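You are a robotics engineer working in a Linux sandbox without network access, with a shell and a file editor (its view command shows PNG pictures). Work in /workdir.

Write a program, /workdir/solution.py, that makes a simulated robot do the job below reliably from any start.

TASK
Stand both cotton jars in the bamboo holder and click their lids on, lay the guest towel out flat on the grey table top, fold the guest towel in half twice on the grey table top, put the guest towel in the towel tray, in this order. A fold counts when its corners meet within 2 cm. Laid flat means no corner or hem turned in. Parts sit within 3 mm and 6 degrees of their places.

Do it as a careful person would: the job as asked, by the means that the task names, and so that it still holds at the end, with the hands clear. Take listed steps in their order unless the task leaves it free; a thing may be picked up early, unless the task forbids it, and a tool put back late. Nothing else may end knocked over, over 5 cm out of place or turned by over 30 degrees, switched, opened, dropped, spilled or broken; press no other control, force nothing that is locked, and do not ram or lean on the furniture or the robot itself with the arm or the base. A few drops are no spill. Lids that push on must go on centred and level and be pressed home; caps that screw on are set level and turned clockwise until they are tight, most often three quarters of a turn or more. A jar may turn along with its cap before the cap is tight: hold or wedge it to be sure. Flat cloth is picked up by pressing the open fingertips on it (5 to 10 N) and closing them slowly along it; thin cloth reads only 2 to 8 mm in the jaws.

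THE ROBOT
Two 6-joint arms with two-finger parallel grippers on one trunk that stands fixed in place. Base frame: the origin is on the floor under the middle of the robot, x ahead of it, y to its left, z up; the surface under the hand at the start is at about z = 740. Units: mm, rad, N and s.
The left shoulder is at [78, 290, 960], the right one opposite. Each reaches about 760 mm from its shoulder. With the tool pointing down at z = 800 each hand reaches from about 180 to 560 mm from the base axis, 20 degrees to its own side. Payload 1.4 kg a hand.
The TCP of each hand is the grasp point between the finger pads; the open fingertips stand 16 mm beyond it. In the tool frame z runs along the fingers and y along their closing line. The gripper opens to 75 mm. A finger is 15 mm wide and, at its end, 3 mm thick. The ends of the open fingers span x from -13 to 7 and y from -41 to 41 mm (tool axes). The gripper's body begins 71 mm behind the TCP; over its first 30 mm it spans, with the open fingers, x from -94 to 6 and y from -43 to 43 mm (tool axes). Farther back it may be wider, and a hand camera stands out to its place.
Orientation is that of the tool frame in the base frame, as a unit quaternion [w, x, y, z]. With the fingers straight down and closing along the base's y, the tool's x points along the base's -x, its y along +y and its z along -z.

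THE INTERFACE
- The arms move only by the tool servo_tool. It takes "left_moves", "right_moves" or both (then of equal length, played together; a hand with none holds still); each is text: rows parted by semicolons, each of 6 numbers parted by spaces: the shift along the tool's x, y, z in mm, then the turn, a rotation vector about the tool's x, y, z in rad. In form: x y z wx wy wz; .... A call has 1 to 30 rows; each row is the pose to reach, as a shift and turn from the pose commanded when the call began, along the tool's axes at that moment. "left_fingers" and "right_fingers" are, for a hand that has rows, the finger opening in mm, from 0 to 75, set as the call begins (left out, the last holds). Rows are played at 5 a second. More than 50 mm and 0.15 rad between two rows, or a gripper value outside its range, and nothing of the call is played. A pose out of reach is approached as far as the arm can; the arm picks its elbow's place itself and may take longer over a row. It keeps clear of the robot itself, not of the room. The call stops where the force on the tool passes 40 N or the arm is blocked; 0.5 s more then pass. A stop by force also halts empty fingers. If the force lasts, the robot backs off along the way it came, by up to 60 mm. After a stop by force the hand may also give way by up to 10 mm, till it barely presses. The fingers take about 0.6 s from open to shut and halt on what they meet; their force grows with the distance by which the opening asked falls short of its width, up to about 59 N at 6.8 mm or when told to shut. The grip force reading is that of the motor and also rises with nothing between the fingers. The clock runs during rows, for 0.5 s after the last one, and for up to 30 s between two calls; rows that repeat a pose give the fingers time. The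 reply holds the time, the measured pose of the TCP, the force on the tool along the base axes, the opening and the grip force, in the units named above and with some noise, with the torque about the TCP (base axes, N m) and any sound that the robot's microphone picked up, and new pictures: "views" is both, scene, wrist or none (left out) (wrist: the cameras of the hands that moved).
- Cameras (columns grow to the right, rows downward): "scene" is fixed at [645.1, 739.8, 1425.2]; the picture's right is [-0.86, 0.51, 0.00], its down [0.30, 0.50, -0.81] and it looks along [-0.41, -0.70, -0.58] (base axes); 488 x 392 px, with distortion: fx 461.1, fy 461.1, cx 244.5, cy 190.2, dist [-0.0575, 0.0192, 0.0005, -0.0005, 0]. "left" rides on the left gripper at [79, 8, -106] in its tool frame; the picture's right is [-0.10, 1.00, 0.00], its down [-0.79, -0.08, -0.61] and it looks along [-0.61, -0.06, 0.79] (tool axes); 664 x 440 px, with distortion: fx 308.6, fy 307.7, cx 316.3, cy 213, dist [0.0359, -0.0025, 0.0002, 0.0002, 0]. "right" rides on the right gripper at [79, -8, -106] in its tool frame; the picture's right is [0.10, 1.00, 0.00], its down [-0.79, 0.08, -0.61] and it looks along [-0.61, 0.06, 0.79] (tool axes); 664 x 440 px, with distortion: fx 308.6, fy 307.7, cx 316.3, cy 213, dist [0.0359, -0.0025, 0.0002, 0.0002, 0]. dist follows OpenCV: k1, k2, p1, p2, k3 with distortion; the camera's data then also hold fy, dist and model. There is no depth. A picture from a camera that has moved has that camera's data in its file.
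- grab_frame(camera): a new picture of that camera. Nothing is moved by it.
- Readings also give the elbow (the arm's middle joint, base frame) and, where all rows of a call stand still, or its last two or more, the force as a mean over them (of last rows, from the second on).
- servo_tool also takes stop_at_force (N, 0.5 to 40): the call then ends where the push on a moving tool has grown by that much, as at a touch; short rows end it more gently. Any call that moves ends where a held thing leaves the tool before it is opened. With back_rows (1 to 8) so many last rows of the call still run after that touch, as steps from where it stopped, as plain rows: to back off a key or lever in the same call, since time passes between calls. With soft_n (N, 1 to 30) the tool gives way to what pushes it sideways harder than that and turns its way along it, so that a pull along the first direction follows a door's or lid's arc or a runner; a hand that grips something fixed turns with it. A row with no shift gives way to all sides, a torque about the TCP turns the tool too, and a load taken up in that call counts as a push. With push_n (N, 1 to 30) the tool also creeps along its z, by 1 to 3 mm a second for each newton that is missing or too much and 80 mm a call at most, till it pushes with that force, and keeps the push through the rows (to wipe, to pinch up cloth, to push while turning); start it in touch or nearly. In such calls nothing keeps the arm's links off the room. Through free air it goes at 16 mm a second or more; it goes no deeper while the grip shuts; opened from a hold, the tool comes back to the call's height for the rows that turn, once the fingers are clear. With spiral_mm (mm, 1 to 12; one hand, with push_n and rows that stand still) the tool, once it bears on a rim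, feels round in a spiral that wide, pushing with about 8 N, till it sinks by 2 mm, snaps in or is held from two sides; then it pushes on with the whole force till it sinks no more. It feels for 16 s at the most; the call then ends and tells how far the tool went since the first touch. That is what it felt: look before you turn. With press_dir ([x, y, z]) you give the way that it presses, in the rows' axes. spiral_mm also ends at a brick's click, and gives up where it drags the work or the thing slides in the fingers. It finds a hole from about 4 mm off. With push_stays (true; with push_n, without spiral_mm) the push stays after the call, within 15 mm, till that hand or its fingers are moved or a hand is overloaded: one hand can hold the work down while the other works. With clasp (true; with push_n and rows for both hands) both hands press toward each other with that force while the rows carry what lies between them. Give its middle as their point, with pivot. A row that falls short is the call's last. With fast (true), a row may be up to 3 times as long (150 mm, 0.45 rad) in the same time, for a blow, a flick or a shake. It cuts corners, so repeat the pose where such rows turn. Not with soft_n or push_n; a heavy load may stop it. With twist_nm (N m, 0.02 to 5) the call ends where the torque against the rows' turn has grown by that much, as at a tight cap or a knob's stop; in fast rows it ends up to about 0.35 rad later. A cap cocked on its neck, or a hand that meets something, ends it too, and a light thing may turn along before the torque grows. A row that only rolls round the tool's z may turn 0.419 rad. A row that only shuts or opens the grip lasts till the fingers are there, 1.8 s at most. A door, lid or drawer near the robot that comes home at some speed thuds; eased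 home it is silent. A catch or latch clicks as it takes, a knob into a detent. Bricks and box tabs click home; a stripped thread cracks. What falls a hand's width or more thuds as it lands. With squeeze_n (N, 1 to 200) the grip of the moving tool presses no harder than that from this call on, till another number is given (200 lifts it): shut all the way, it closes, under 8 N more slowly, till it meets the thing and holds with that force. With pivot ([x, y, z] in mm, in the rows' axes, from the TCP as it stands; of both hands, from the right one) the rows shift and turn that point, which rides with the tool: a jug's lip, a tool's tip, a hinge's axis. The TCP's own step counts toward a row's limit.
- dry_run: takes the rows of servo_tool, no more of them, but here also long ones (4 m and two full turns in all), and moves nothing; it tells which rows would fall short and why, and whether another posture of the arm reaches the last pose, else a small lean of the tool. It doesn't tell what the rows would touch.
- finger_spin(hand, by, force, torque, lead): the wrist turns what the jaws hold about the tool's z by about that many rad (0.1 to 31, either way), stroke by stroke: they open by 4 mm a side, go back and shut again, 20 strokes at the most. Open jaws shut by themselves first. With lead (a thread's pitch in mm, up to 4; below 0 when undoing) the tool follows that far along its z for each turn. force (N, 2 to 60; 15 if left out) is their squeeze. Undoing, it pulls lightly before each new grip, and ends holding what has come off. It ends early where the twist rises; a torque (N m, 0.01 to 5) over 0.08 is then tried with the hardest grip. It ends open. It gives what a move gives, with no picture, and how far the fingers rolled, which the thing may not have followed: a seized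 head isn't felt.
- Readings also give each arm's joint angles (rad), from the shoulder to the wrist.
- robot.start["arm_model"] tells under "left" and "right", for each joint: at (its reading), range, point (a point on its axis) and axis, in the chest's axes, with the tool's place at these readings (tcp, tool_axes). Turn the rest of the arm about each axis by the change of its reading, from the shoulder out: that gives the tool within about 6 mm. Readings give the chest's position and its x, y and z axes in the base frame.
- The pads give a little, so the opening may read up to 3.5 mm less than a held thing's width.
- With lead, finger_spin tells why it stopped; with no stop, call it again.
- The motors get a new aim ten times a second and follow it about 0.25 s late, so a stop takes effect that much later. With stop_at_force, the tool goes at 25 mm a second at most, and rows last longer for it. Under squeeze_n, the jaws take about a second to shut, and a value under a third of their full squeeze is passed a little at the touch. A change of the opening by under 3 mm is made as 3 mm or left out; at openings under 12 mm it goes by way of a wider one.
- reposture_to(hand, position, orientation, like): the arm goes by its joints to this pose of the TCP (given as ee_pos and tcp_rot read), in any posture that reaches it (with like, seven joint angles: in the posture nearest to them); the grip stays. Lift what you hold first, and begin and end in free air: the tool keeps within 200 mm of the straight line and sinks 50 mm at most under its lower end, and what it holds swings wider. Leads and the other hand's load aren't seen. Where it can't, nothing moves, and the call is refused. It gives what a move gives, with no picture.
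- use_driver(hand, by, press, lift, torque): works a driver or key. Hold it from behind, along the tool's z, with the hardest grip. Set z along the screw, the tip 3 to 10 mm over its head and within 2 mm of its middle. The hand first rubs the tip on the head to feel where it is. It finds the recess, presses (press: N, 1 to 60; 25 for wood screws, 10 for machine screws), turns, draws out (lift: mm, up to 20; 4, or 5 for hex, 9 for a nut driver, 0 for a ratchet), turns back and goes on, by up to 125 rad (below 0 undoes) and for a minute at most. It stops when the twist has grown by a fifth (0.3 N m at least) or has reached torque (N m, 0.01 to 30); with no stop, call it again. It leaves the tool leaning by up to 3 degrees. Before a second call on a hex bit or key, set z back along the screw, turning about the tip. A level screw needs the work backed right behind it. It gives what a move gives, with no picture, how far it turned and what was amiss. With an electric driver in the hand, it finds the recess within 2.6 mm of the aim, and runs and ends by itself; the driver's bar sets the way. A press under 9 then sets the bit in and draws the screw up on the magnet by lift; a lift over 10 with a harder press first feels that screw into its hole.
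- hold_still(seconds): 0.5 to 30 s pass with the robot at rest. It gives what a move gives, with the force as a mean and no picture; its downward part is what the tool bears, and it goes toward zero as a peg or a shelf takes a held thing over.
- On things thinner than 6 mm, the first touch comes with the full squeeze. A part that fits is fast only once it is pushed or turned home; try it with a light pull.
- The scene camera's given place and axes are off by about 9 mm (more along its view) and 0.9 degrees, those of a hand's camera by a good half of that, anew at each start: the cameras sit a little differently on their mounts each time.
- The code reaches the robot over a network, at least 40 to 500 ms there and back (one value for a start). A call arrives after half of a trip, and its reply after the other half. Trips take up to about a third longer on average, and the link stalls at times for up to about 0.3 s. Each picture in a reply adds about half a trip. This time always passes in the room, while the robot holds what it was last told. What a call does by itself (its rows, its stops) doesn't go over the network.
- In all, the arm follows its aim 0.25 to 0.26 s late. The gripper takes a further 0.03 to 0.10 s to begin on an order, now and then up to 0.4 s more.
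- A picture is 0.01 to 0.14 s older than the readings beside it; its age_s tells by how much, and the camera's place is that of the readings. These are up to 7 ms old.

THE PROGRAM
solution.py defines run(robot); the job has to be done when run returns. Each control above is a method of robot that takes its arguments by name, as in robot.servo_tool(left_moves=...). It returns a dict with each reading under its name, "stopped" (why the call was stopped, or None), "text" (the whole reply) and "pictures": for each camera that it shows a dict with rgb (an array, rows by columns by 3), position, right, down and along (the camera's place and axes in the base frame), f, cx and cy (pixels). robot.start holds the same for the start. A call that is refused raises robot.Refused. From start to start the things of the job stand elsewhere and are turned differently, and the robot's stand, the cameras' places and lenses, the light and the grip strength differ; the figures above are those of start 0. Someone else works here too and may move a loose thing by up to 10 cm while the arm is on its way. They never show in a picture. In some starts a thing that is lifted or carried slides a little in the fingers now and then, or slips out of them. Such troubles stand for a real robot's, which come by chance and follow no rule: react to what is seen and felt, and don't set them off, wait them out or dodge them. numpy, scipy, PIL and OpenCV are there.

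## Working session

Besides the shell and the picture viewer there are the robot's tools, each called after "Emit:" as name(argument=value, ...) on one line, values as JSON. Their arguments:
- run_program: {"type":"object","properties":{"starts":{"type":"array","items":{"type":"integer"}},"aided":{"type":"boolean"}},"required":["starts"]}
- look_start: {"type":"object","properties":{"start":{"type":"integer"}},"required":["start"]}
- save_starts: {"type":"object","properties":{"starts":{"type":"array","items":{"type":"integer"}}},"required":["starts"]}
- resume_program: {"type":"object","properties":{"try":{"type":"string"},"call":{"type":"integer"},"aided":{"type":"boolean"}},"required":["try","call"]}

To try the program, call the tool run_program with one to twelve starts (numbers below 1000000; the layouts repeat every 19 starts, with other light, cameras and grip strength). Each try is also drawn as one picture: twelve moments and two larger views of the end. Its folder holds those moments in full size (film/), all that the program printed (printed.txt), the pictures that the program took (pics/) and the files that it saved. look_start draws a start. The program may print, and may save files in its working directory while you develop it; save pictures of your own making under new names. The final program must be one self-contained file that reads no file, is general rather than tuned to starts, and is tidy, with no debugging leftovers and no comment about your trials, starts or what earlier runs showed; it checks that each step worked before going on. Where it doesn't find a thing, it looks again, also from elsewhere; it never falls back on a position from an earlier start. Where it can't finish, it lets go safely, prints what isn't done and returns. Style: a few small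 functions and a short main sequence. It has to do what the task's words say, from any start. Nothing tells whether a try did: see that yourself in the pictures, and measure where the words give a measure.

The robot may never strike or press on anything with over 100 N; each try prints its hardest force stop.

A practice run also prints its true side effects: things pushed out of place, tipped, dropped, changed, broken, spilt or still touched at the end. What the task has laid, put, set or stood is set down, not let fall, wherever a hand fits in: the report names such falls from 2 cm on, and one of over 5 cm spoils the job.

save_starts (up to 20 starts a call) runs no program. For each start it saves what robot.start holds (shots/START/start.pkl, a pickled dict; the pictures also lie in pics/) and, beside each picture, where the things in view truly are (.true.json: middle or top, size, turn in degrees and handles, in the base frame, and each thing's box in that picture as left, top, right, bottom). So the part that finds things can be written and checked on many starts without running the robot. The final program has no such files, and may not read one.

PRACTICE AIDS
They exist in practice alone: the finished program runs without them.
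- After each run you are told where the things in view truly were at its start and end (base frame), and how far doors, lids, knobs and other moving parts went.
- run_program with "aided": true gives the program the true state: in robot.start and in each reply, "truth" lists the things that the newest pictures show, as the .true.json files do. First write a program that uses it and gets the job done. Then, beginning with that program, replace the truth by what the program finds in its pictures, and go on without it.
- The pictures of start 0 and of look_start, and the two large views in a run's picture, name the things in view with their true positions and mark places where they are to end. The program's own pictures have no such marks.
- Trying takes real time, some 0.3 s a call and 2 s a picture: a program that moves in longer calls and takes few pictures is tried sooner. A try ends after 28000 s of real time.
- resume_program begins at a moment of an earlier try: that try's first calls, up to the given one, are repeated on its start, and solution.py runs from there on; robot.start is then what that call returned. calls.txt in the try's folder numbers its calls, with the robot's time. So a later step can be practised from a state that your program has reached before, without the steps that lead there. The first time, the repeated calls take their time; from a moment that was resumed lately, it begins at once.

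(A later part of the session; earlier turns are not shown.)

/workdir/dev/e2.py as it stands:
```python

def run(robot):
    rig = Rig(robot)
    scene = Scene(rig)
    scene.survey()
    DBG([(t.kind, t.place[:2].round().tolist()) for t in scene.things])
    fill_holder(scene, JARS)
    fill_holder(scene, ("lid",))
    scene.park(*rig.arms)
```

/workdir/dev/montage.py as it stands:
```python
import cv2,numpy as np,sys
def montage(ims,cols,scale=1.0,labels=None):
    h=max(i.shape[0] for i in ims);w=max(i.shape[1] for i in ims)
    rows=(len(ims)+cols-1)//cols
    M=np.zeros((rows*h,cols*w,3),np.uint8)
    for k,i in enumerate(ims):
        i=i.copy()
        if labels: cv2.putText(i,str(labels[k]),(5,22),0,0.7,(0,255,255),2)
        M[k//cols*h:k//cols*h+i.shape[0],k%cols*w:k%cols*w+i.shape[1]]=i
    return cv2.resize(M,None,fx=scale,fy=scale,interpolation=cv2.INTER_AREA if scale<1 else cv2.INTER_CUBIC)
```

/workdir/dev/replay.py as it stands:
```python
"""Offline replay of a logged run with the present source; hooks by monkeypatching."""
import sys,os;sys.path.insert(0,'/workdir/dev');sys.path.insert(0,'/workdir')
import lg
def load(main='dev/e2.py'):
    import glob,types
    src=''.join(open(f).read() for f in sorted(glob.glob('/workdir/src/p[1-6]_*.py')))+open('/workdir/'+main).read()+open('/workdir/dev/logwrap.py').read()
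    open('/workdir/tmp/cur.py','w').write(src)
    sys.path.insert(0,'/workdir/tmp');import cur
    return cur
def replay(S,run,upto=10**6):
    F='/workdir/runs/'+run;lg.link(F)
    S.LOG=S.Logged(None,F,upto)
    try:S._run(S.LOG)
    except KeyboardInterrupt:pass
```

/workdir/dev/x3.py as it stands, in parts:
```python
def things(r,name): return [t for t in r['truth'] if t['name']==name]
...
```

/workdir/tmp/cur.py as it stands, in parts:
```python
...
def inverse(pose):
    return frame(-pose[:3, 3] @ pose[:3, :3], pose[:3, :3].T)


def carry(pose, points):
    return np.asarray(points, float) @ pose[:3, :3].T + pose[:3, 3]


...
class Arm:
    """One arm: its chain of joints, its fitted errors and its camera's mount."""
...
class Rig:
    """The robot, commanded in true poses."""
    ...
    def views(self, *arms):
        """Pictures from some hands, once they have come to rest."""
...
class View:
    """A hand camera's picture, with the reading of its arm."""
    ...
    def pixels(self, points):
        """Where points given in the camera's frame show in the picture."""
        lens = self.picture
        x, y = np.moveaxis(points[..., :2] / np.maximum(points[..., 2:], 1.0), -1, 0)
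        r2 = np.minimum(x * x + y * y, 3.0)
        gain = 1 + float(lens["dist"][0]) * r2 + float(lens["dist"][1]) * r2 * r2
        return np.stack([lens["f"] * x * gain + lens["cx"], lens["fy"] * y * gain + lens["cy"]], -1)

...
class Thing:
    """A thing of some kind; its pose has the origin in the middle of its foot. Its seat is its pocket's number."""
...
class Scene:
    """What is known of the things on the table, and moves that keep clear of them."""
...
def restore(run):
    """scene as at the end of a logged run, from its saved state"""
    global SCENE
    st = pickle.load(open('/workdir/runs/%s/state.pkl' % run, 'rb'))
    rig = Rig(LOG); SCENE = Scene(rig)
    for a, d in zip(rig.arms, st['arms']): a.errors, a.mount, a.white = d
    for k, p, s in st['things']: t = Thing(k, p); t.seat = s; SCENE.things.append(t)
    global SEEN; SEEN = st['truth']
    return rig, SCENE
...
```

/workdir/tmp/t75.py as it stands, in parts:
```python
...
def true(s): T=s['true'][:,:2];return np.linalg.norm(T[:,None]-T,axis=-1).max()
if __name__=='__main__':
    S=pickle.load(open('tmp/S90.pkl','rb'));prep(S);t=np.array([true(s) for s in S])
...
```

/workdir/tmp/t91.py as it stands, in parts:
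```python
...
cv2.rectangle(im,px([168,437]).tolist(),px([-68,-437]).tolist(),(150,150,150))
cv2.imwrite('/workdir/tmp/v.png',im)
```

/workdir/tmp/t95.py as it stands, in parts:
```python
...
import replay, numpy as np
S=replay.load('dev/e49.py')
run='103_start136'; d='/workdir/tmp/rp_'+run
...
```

Emit:
run_program(starts=[133,135,137,138,139,140,142,143,144,145,146,131], aided=true)

```text
start 133: the program ran to its end; ended at 145 s after 46 calls; force stops 0; side effects: none; picture: runs/113_start133/film.png
truly, at the start (base frame, mm): bamboo holder middle [527.0, 192.0, 750.0], turned -112.0 degrees; cotton bud jar middle [230.0, 400.0, 775.0], turned 92.0 degrees; cotton pad jar middle [349.0, 171.0, 775.0], turned 56.0 degrees; bamboo lid middle [243.0, 314.0, 754.0], turned -116.0 degrees; bamboo lid middle [349.0, 297.0, 754.0], turned -87.0 degrees; guest towel middle [405.0, -76.0, 758.0], its own corners [[349.0, -105.0, 743.0], [450.0, -182.0, 743.0], [497.0, 75.0, 743.0], [314.0, -78.0, 775.0]], 33% lying open; grey table top top [538.0, -100.0, 740.0], turned -90.0 degrees; tray top [388.0, -475.0, 746.0], turned -90.0 degrees
truly, at the end (base frame, mm): bamboo holder middle [527.0, 192.0, 750.0], turned -112.0 degrees; cotton bud jar middle [230.0, 400.0, 775.0], turned 92.0 degrees; cotton pad jar middle [443.0, 346.0, 765.0], turned 97.0 degrees; bamboo lid middle [243.0, 314.0, 754.0], turned -116.0 degrees; bamboo lid middle [349.0, 297.0, 754.0], turned -87.0 degrees; guest towel middle [405.0, -76.0, 758.0], its own corners [[349.0, -105.0, 743.0], [450.0, -182.0, 743.0], [497.0, 75.0, 743.0], [314.0, -78.0, 775.0]], 33% lying open; grey table top top [538.0, -100.0, 740.0], turned -90.0 degrees; tray top [388.0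, -475.0, 746.0], turned -90.0 degrees; towel tray middle [388.0, -475.0, 752.0], turned -90.0 degrees; pack of toilet rolls middle [788.0, 420.0, 840.0], turned -95.0 degrees
variant 5 ('green jar', -1, 0)
[458.1 350.8 765. ] {'name': 'cotton pad jar', 'centre': [443.0, 346.0, 765.0], 'size': [49.0, 49.0, 70.0], 'yaw': 97.0, 'tilt': 90, 'foot_top_z': [736.0, 793.0]}
calls 47 clock 144.5 real 265

start 135: the program ran to its end; ended at 151 s after 46 calls; force stops 0; side effects: none; picture: runs/113_start135/film.png
truly, at the start (base frame, mm): bamboo holder middle [498.0, 174.0, 750.0], turned 20.0 degrees; cotton bud jar middle [340.0, 205.0, 775.0], turned 112.0 degrees; cotton pad jar middle [276.0, 378.0, 775.0], turned 85.0 degrees; bamboo lid middle [457.0, 432.0, 754.0], turned 118.0 degrees; bamboo lid middle [314.0, 112.0, 754.0], turned 47.0 degrees; guest towel middle [356.0, -110.0, 758.0], its own corners [[307.0, -137.0, 743.0], [416.0, -202.0, 743.0], [403.0, 61.0, 743.0], [247.0, -154.0, 773.0]], 33% lying open; grey table top top [538.0, -100.0, 740.0], turned -90.0 degrees; tray top [388.0, -475.0, 746.0], turned -90.0 degrees; towel tray middle [388.0, -475.0, 752.0], turned -90.0 degrees
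truly, at the end (base frame, mm): bamboo holder middle [498.0, 174.0, 750.0], turned 20.0 degrees; cotton bud jar middle [390.0, 356.0, 765.0], turned 173.0 degrees; cotton pad jar middle [276.0, 378.0, 775.0], turned 85.0 degrees; bamboo lid middle [457.0, 432.0, 754.0], turned 118.0 degrees; bamboo lid middle [314.0, 112.0, 754.0], turned 47.0 degrees; guest towel middle [356.0, -110.0, 758.0], its own corners [[307.0, -137.0, 743.0], [416.0, -202.0, 743.0], [403.0, 61.0, 743.0], [247.0, -154.0, 773.0]], 33% lying open; grey table top top [538.0, -100.0, 740.0], turned -90.0 degrees; tray top [388.0, -475.0, 746.0], turned -90.0 degrees; towel tray middle [388.0, -475.0, 752.0], turned -90.0 degrees; pack of toilet rolls middle [788.0, 420.0, 840.0], turned -95.0 degrees
variant 3 ('white jar', 1, 1.3)
[398.6 355.7 765. ] {'name': 'cotton bud jar', 'centre': [390.0, 356.0, 765.0], 'size': [49.0, 49.0, 70.0], 'yaw': 173.0, 'tilt': 90, 'foot_top_z': [736.0, 793.0]}
calls 47 clock 151.1 real 263

start 137: the program ran to its end; ended at 128 s after 46 calls; force stops 0; side effects: none; picture: runs/113_start137/film.png
truly, at the start (base frame, mm): bamboo holder middle [536.0, 234.0, 750.0], turned 49.0 degrees; cotton bud jar middle [436.0, 80.0, 775.0], turned -23.0 degrees; cotton pad jar middle [416.0, -7.0, 775.0], turned 83.0 degrees; bamboo lid middle [277.0, 77.0, 754.0], turned -22.0 degrees; bamboo lid middle [291.0, 166.0, 754.0], turned 78.0 degrees; guest towel middle [448.0, -186.0, 758.0], its own corners [[393.0, -193.0, 743.0], [462.0, -296.0, 743.0], [579.0, -62.0, 743.0], [335.0, -179.0, 771.0]], 32% lying open; grey table top top [538.0, -200.0, 740.0], turned -90.0 degrees; tray top [388.0, -575.0, 746.0], turned -90.0 degrees
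truly, at the end (base frame, mm): bamboo holder middle [536.0, 234.0, 750.0], turned 49.0 degrees; cotton bud jar middle [540.0, 120.0, 765.0], turned 56.0 degrees; cotton pad jar middle [416.0, -7.0, 775.0], turned 83.0 degrees; bamboo lid middle [277.0, 77.0, 754.0], turned -22.0 degrees; bamboo lid middle [291.0, 166.0, 754.0], turned 78.0 degrees; guest towel middle [448.0, -186.0, 758.0], its own corners [[393.0, -193.0, 743.0], [462.0, -296.0, 743.0], [579.0, -62.0, 743.0], [335.0, -179.0, 771.0]], 32% lying open; grey table top top [538.0, -200.0, 740.0], turned -90.0 degrees; tray top [388.0, -575.0, 746.0], turned -90.0 degrees; towel tray middle [388.0, -575.0, 752.0], turned -90.0 degrees
variant 1 ('white jar', -1, 0)
[546.2 121.4 765. ] {'name': 'cotton bud jar', 'centre': [540.0, 120.0, 765.0], 'size': [49.0, 49.0, 70.0], 'yaw': 56.0, 'tilt': 90, 'foot_top_z': [731.0, 798.0]}
calls 47 clock 128.2 real 248

start 138: the program ran to its end; ended at 159 s after 50 calls; force stops 0; side effects: none; picture: runs/113_start138/film.png
truly, at the start (base frame, mm): bamboo holder middle [599.0, 333.0, 750.0], turned 74.0 degrees; cotton bud jar middle [275.0, 384.0, 775.0], turned -85.0 degrees; cotton pad jar middle [381.0, 274.0, 775.0], turned 166.0 degrees; bamboo lid middle [194.0, 399.0, 754.0], turned -8.0 degrees; bamboo lid middle [254.0, 213.0, 754.0], turned 53.0 degrees; guest towel middle [418.0, 78.0, 758.0], its own corners [[357.0, 92.0, 743.0], [402.0, -33.0, 743.0], [576.0, 176.0, 743.0], [311.0, 115.0, 768.0]], 34% lying open; grey table top top [488.0, 50.0, 740.0], turned -90.0 degrees; tray top [338.0, -325.0, 746.0], turned -90.0 degrees; towel tray middle [338.0, -325.0, 752.0], turned -90.0 degrees
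truly, at the end (base frame, mm): bamboo holder middle [599.0, 333.0, 750.0], turned 74.0 degrees; cotton bud jar middle [267.0, 541.0, 765.0], turned -127.0 degrees; cotton pad jar middle [381.0, 274.0, 775.0], turned 166.0 degrees; bamboo lid middle [194.0, 399.0, 754.0], turned -8.0 degrees; bamboo lid middle [254.0, 213.0, 754.0], turned 53.0 degrees; guest towel middle [418.0, 78.0, 758.0], its own corners [[357.0, 92.0, 743.0], [402.0, -33.0, 743.0], [576.0, 176.0, 743.0], [311.0, 115.0, 768.0]], 34% lying open; grey table top top [488.0, 50.0, 740.0], turned -90.0 degrees; tray top [338.0, -325.0, 746.0], turned -90.0 degrees; towel tray middle [338.0, -325.0, 752.0], turned -90.0 degrees; pack of toilet rolls middle [738.0, 570.0, 840.0], turned -95.0 degrees
variant 4 ('white jar', -1, -1.3)
[268.1 539.  765. ] {'name': 'cotton bud jar', 'centre': [267.0, 541.0, 765.0], 'size': [49.0, 49.0, 70.0], 'yaw': -127.0, 'tilt': 90, 'foot_top_z': [730.0, 799.0]}
calls 51 clock 158.3 real 281

start 139: the program ran to its end; ended at 169 s after 50 calls; force stops 0; side effects: none; picture: runs/113_start139/film.png
truly, at the start (base frame, mm): bamboo holder middle [365.0, 491.0, 750.0], turned -101.0 degrees; cotton bud jar middle [275.0, 342.0, 775.0], turned 148.0 degrees; cotton pad jar middle [501.0, 341.0, 775.0], turned 32.0 degrees; bamboo lid middle [197.0, 539.0, 754.0], turned 78.0 degrees; bamboo lid middle [366.0, 319.0, 754.0], turned 154.0 degrees; guest towel middle [395.0, 82.0, 759.0], its own corners [[336.0, 62.0, 743.0], [441.0, -17.0, 743.0], [492.0, 230.0, 743.0], [284.0, 61.0, 779.0]], 31% lying open; grey table top top [488.0, 100.0, 740.0], turned -90.0 degrees; tray top [338.0, -275.0, 746.0], turned -90.0 degrees; towel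 tray middle [338.0, -275.0, 752.0], turned -90.0 degrees
truly, at the end (base frame, mm): bamboo holder middle [365.0, 491.0, 750.0], turned -101.0 degrees; cotton bud jar middle [484.0, 457.0, 765.0], turned 108.0 degrees; cotton pad jar middle [501.0, 341.0, 775.0], turned 32.0 degrees; bamboo lid middle [197.0, 539.0, 754.0], turned 78.0 degrees; bamboo lid middle [366.0, 319.0, 754.0], turned 154.0 degrees; guest towel middle [395.0, 82.0, 759.0], its own corners [[336.0, 62.0, 743.0], [441.0, -17.0, 743.0], [492.0, 230.0, 743.0], [284.0, 61.0, 779.0]], 31% lying open; grey table top top [488.0, 100.0, 740.0], turned -90.0 degrees; tray top [338.0, -275.0, 746.0], turned -90.0 degrees; towel tray middle [338.0, -275.0, 752.0], turned -90.0 degrees; pack of toilet rolls middle [738.0, 620.0, 840.0], turned -95.0 degrees
variant 10 ('white jar', -1, 1.5)
[490.4 452.8 765. ] {'name': 'cotton bud jar', 'centre': [484.0, 457.0, 765.0], 'size': [49.0, 49.0, 70.0], 'yaw': 108.0, 'tilt': 90, 'foot_top_z': [736.0, 793.0]}
calls 51 clock 168.7 real 280

start 140: the program ran to its end; ended at 137 s after 46 calls; force stops 0; side effects: none; picture: runs/113_start140/film.png
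truly, at the start (base frame, mm): bamboo holder middle [596.0, 190.0, 750.0], turned 65.0 degrees; cotton bud jar middle [530.0, 389.0, 775.0], turned -25.0 degrees; cotton pad jar middle [336.0, 105.0, 775.0], turned 154.0 degrees; bamboo lid middle [249.0, 41.0, 754.0], turned -154.0 degrees; bamboo lid middle [331.0, 231.0, 754.0], turned 178.0 degrees; guest towel middle [413.0, -127.0, 757.0], its own corners [[357.0, -146.0, 743.0], [448.0, -235.0, 743.0], [534.0, 9.0, 743.0], [287.0, -106.0, 770.0]], 36% lying open; grey table top top [538.0, -100.0, 740.0], turned -90.0 degrees; tray top [388.0, -475.0, 746.0], turned -90.0 degrees; towel tray middle [388.0, -475.0, 752.0], turned -90.0 degrees
truly, at the end (base frame, mm): bamboo holder middle [596.0, 190.0, 750.0], turned 65.0 degrees; cotton bud jar middle [504.0, 499.0, 765.0], turned -66.0 degrees; cotton pad jar middle [336.0, 105.0, 775.0], turned 154.0 degrees; bamboo lid middle [249.0, 41.0, 754.0], turned -154.0 degrees; bamboo lid middle [331.0, 231.0, 754.0], turned 178.0 degrees; guest towel middle [413.0, -127.0, 757.0], its own corners [[357.0, -146.0, 743.0], [448.0, -235.0, 743.0], [534.0, 9.0, 743.0], [287.0, -106.0, 770.0]], 36% lying open; grey table top top [538.0, -100.0, 740.0], turned -90.0 degrees; tray top [388.0, -475.0, 746.0], turned -90.0 degrees; towel tray middle [388.0, -475.0, 752.0], turned -90.0 degrees; pack of toilet rolls middle [788.0, 420.0, 840.0], turned -95.0 degrees
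variant 0 ('white jar', 1, 0)
[509.7 492.3 765. ] {'name': 'cotton bud jar', 'centre': [504.0, 499.0, 765.0], 'size': [49.0, 49.0, 70.0], 'yaw': -66.0, 'tilt': 90, 'foot_top_z': [730.0, 799.0]}
calls 47 clock 136.8 real 233

start 142: the program ran to its end; ended at 149 s after 50 calls; force stops 0; side effects: none; picture: runs/113_start142/film.png
truly, at the start (base frame, mm): bamboo holder middle [525.0, 292.0, 750.0], turned -91.0 degrees; cotton bud jar middle [339.0, 170.0, 775.0], turned 154.0 degrees; cotton pad jar middle [630.0, 260.0, 775.0], turned 59.0 degrees; bamboo lid middle [412.0, 359.0, 754.0], turned -68.0 degrees; bamboo lid middle [436.0, 237.0, 754.0], turned -45.0 degrees; guest towel middle [453.0, -78.0, 759.0], its own corners [[406.0, -113.0, 743.0], [519.0, -169.0, 743.0], [523.0, 89.0, 743.0], [333.0, -101.0, 762.0]], 35% lying open; grey table top top [588.0, -50.0, 740.0], turned -90.0 degrees; tray top [438.0, -425.0, 746.0], turned -90.0 degrees
truly, at the end (base frame, mm): bamboo holder middle [525.0, 292.0, 750.0], turned -91.0 degrees; cotton bud jar middle [339.0, 170.0, 775.0], turned 154.0 degrees; cotton pad jar middle [548.0, 118.0, 765.0], turned 115.0 degrees; bamboo lid middle [412.0, 359.0, 754.0], turned -68.0 degrees; bamboo lid middle [436.0, 237.0, 754.0], turned -45.0 degrees; guest towel middle [453.0, -78.0, 759.0], its own corners [[406.0, -113.0, 743.0], [519.0, -169.0, 743.0], [523.0, 88.0, 743.0], [332.0, -101.0, 762.0]], 35% lying open; grey table top top [588.0, -50.0, 740.0], turned -90.0 degrees; tray top [438.0, -425.0, 746.0], turned -90.0 degrees; towel tray middle [438.0, -425.0, 752.0], turned -90.0 degrees
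variant 2 ('green jar', 1, 1.2)
[545.  116.6 765. ] {'name': 'cotton pad jar', 'centre': [548.0, 118.0, 765.0], 'size': [49.0, 49.0, 70.0], 'yaw': 115.0, 'tilt': 90, 'foot_top_z': [731.0, 799.0]}
calls 51 clock 148.4 real 261

start 143: the program ran to its end; ended at 156 s after 50 calls; force stops 0; side effects: none; picture: runs/113_start143/film.png
truly, at the start (base frame, mm): bamboo holder middle [490.0, 295.0, 750.0], turned 89.0 degrees; cotton bud jar middle [331.0, 301.0, 775.0], turned -62.0 degrees; cotton pad jar middle [216.0, 346.0, 775.0], turned 2.0 degrees; bamboo lid middle [185.0, 492.0, 754.0], turned 94.0 degrees; bamboo lid middle [388.0, 391.0, 754.0], turned -104.0 degrees; guest towel middle [354.0, -7.0, 758.0], its own corners [[306.0, -39.0, 743.0], [415.0, -108.0, 745.0], [418.0, 162.0, 743.0], [257.0, -40.0, 774.0]], 34% lying open; grey table top top [488.0, 0.0, 740.0], turned -90.0 degrees; tray top [338.0, -375.0, 746.0], turned -90.0 degrees
truly, at the end (base frame, mm): bamboo holder middle [490.0, 295.0, 750.0], turned 89.0 degrees; cotton bud jar middle [296.0, 466.0, 765.0], turned -38.0 degrees; cotton pad jar middle [216.0, 346.0, 775.0], turned 2.0 degrees; bamboo lid middle [185.0, 492.0, 754.0], turned 94.0 degrees; bamboo lid middle [388.0, 391.0, 754.0], turned -104.0 degrees; guest towel middle [354.0, -7.0, 758.0], its own corners [[306.0, -39.0, 743.0], [415.0, -108.0, 745.0], [418.0, 162.0, 743.0], [257.0, -40.0, 774.0]], 34% lying open; grey table top top [488.0, 0.0, 740.0], turned -90.0 degrees; tray top [338.0, -375.0, 746.0], turned -90.0 degrees; towel tray middle [338.0, -375.0, 752.0], turned -90.0 degrees; pack of toilet rolls middle [738.0, 520.0, 840.0], turned -95.0 degrees
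variant 9 ('white jar', 1, 0.4)
[302.5 466.7 765. ] {'name': 'cotton bud jar', 'centre': [296.0, 466.0, 765.0], 'size': [49.0, 49.0, 70.0], 'yaw': -38.0, 'tilt': 90, 'foot_top_z': [732.0, 797.0]}
calls 51 clock 155.9 real 276

start 144: the program ran to its end; ended at 168 s after 50 calls; force stops 0; side effects: none; picture: runs/113_start144/film.png
truly, at the start (base frame, mm): bamboo holder middle [607.0, 335.0, 750.0], turned 56.0 degrees; cotton bud jar middle [273.0, 422.0, 775.0], turned -51.0 degrees; cotton pad jar middle [416.0, 393.0, 775.0], turned -167.0 degrees; bamboo lid middle [342.0, 190.0, 754.0], turned -106.0 degrees; bamboo lid middle [313.0, 319.0, 754.0], turned -6.0 degrees; guest towel middle [460.0, -5.0, 759.0], its own corners [[412.0, -36.0, 743.0], [526.0, -90.0, 743.0], [503.0, 169.0, 743.0], [350.0, -48.0, 770.0]], 31% lying open; grey table top top [538.0, 0.0, 740.0], turned -90.0 degrees; tray top [388.0, -375.0, 746.0], turned -90.0 degrees; towel tray middle [388.0, -375.0, 752.0], turned -90.0 degrees
truly, at the end (base frame, mm): bamboo holder middle [607.0, 335.0, 750.0], turned 56.0 degrees; cotton bud jar middle [273.0, 422.0, 775.0], turned -51.0 degrees; cotton pad jar middle [389.0, 280.0, 765.0], turned 54.0 degrees; bamboo lid middle [342.0, 190.0, 754.0], turned -106.0 degrees; bamboo lid middle [313.0, 319.0, 754.0], turned -6.0 degrees; guest towel middle [460.0, -5.0, 759.0], its own corners [[412.0, -36.0, 743.0], [526.0, -90.0, 743.0], [503.0, 169.0, 743.0], [350.0, -48.0, 770.0]], 31% lying open; grey table top top [538.0, 0.0, 740.0], turned -90.0 degrees; tray top [388.0, -375.0, 746.0], turned -90.0 degrees; towel tray middle [388.0, -375.0, 752.0], turned -90.0 degrees
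variant 8 ('green jar', 1, -0.6)
[380.3 284.6 765. ] {'name': 'cotton pad jar', 'centre': [389.0, 280.0, 765.0], 'size': [49.0, 49.0, 70.0], 'yaw': 54.0, 'tilt': 90, 'foot_top_z': [733.0, 796.0]}
calls 51 clock 167.2 real 294

start 145: the program ran to its end; ended at 179 s after 57 calls; force stops 0; side effects: none; picture: runs/113_start145/film.png
truly, at the start (base frame, mm): bamboo holder middle [433.0, 368.0, 750.0], turned 116.0 degrees; cotton bud jar middle [630.0, 295.0, 775.0], turned 174.0 degrees; cotton pad jar middle [303.0, 414.0, 775.0], turned -124.0 degrees; bamboo lid middle [572.0, 474.0, 754.0], turned -154.0 degrees; bamboo lid middle [431.0, 574.0, 754.0], turned -116.0 degrees; guest towel middle [392.0, 48.0, 758.0], its own corners [[335.0, 53.0, 743.0], [379.0, -61.0, 743.0], [552.0, 129.0, 743.0], [283.0, 95.0, 768.0]], 33% lying open; grey table top top [538.0, 50.0, 740.0], turned -90.0 degrees; tray top [388.0, -325.0, 746.0], turned -90.0 degrees; towel tray middle [388.0, -325.0, 752.0], turned -90.0 degrees
truly, at the end (base frame, mm): bamboo holder middle [433.0, 368.0, 750.0], turned 116.0 degrees; cotton bud jar middle [630.0, 295.0, 775.0], turned 174.0 degrees; cotton pad jar middle [245.0, 605.0, 765.0], turned -109.0 degrees; bamboo lid middle [572.0, 474.0, 754.0], turned -154.0 degrees; bamboo lid middle [431.0, 574.0, 754.0], turned -116.0 degrees; guest towel middle [392.0, 48.0, 758.0], its own corners [[335.0, 53.0, 743.0], [379.0, -61.0, 743.0], [552.0, 129.0, 743.0], [283.0, 95.0, 768.0]], 33% lying open; grey table top top [538.0, 50.0, 740.0], turned -90.0 degrees; tray top [388.0, -325.0, 746.0], turned -90.0 degrees; towel tray middle [388.0, -325.0, 752.0], turned -90.0 degrees; pack of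 toilet rolls middle [788.0, 570.0, 840.0], turned -95.0 degrees
variant 11 ('green jar', -1, -1.3)
[237.2 604.3 765. ] {'name': 'cotton pad jar', 'centre': [245.0, 605.0, 765.0], 'size': [49.0, 49.0, 70.0], 'yaw': -109.0, 'tilt': 90, 'foot_top_z': [731.0, 798.0]}
calls 58 clock 178.5 real 298

start 146: the program ran to its end; ended at 152 s after 46 calls; force stops 0; side effects: none; picture: runs/113_start146/film.png
truly, at the start (base frame, mm): bamboo holder middle [537.0, 235.0, 750.0], turned 77.0 degrees; cotton bud jar middle [445.0, 381.0, 775.0], turned -2.0 degrees; cotton pad jar middle [394.0, 156.0, 775.0], turned -144.0 degrees; bamboo lid middle [290.0, 52.0, 754.0], turned 165.0 degrees; bamboo lid middle [236.0, 148.0, 754.0], turned -130.0 degrees; guest towel middle [436.0, -98.0, 758.0], its own corners [[379.0, -95.0, 743.0], [422.0, -212.0, 743.0], [588.0, 24.0, 743.0], [330.0, -61.0, 778.0]], 36% lying open; grey table top top [538.0, -100.0, 740.0], turned -90.0 degrees; tray top [388.0, -475.0, 746.0], turned -90.0 degrees
truly, at the end (base frame, mm): bamboo holder middle [537.0, 235.0, 750.0], turned 77.0 degrees; cotton bud jar middle [304.0, 393.0, 765.0], turned 142.0 degrees; cotton pad jar middle [394.0, 156.0, 775.0], turned -144.0 degrees; bamboo lid middle [290.0, 52.0, 754.0], turned 165.0 degrees; bamboo lid middle [236.0, 148.0, 754.0], turned -130.0 degrees; guest towel middle [436.0, -98.0, 758.0], its own corners [[379.0, -95.0, 743.0], [422.0, -212.0, 743.0], [588.0, 24.0, 743.0], [330.0, -61.0, 778.0]], 36% lying open; grey table top top [538.0, -100.0, 740.0], turned -90.0 degrees; tray top [388.0, -475.0, 746.0], turned -90.0 degrees; towel tray middle [388.0, -475.0, 752.0], turned -90.0 degrees;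 pack of toilet rolls middle [788.0, 420.0, 840.0], turned -95.0 degrees
variant 7 ('white jar', -1, 0.7)
[310.5 392.  765. ] {'name': 'cotton bud jar', 'centre': [304.0, 393.0, 765.0], 'size': [49.0, 49.0, 70.0], 'yaw': 142.0, 'tilt': 90, 'foot_top_z': [732.0, 797.0]}
calls 47 clock 152.0 real 268

start 131: the program ran to its end; ended at 139 s after 46 calls; force stops 0; side effects: none; picture: runs/113_start131/film.png
truly, at the start (base frame, mm): bamboo holder middle [502.0, 500.0, 750.0], turned -74.0 degrees; cotton bud jar middle [475.0, 239.0, 775.0], turned 97.0 degrees; cotton pad jar middle [337.0, 282.0, 775.0], turned 61.0 degrees; bamboo lid middle [599.0, 256.0, 754.0], turned -35.0 degrees; bamboo lid middle [280.0, 175.0, 754.0], turned -79.0 degrees; guest towel middle [404.0, 33.0, 758.0], its own corners [[347.0, 11.0, 743.0], [436.0, -78.0, 743.0], [520.0, 171.0, 743.0], [295.0, 40.0, 780.0]], 35% lying open; grey table top top [538.0, 0.0, 740.0], turned -90.0 degrees; tray top [388.0, -375.0, 746.0], turned -90.0 degrees; towel tray middle [388.0, -375.0, 752.0], turned -90.0 degrees
truly, at the end (base frame, mm): bamboo holder middle [502.0, 500.0, 750.0], turned -74.0 degrees; cotton bud jar middle [382.0, 341.0, 765.0], turned 65.0 degrees; cotton pad jar middle [337.0, 282.0, 775.0], turned 61.0 degrees; bamboo lid middle [599.0, 256.0, 754.0], turned -35.0 degrees; bamboo lid middle [280.0, 175.0, 754.0], turned -79.0 degrees; guest towel middle [404.0, 33.0, 758.0], its own corners [[347.0, 11.0, 743.0], [436.0, -78.0, 743.0], [520.0, 171.0, 743.0], [295.0, 40.0, 780.0]], 35% lying open; grey table top top [538.0, 0.0, 740.0], turned -90.0 degrees; tray top [388.0, -375.0, 746.0], turned -90.0 degrees; towel tray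 middle [388.0, -375.0, 752.0], turned -90.0 degrees
variant 6 ('white jar', 1, -0.7)
[373.6 341.5 765. ] {'name': 'cotton bud jar', 'centre': [382.0, 341.0, 765.0], 'size': [49.0, 49.0, 70.0], 'yaw': 65.0, 'tilt': 90, 'foot_top_z': [730.0, 799.0]}
calls 47 clock 139.0 real 261
```

```bash
cd /workdir; cat > tmp/jset.py <<'E'
import sys,glob,pickle,numpy as np,cv2;sys.path.insert(0,'/workdir/dev')
import replay
from montage import montage
S=replay.load('dev/e49.py')
def load(prefix='113'):
    out=[]
    for d in sorted(glob.glob('/workdir/runs/%s_*'%prefix)):
        try: D=pickle.load(open(d+'/views.pkl','rb')); st=pickle.load(open(d+'/state.pkl','rb'))
        except OSError: continue
        rig=S.Rig.__new__(S.Rig); rig.arms=(S.Arm('left'),S.Arm('right')); sc=S.Scene(rig)
        for a,x in zip(rig.arms,st['arms']): a.errors,a.mount,a.white=x; a.opening=75
        for k,p,s in st['things']: sc.things.append(S.Thing(k,p,s))
        V=[]
        for n,j,o,p,b in D['views']:
            a=rig.arms[n=='right']; a.joints=j; V.append(S.View(a,p,b))
        D.update(views=V,scene=sc,name=d.split('start')[-1]); out.append(D)
    return out
def crop(v,c,r=60,size=130):
    q=S.carry(S.inverse(v.camera),c); u=v.pixels(q); k=r*308/q[2]
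    M=np.array([[size/2/k,0,size/2-u[0]*size/2/k],[0,size/2/k,size/2-u[1]*size/2/k]])
    return cv2.warpAffine(v.picture['rgb'][...,::-1].copy(),M,(size,size))
if __name__=='__main__':
    rows=[]
    for D in load():
        ims=[crop(v,D['true'][0]) for v in D['views']]; ims+=[0*ims[0]]*(7-len(ims)); r=np.hstack(ims); cv2.putText(r,D['name'],(2,12),0,0.45,(0,255,255)); rows.append(r)
    cv2.imwrite('/workdir/tmp/v.png',np.vstack(rows))
E
python3 tmp/jset.py
```

```text
(no output)
```

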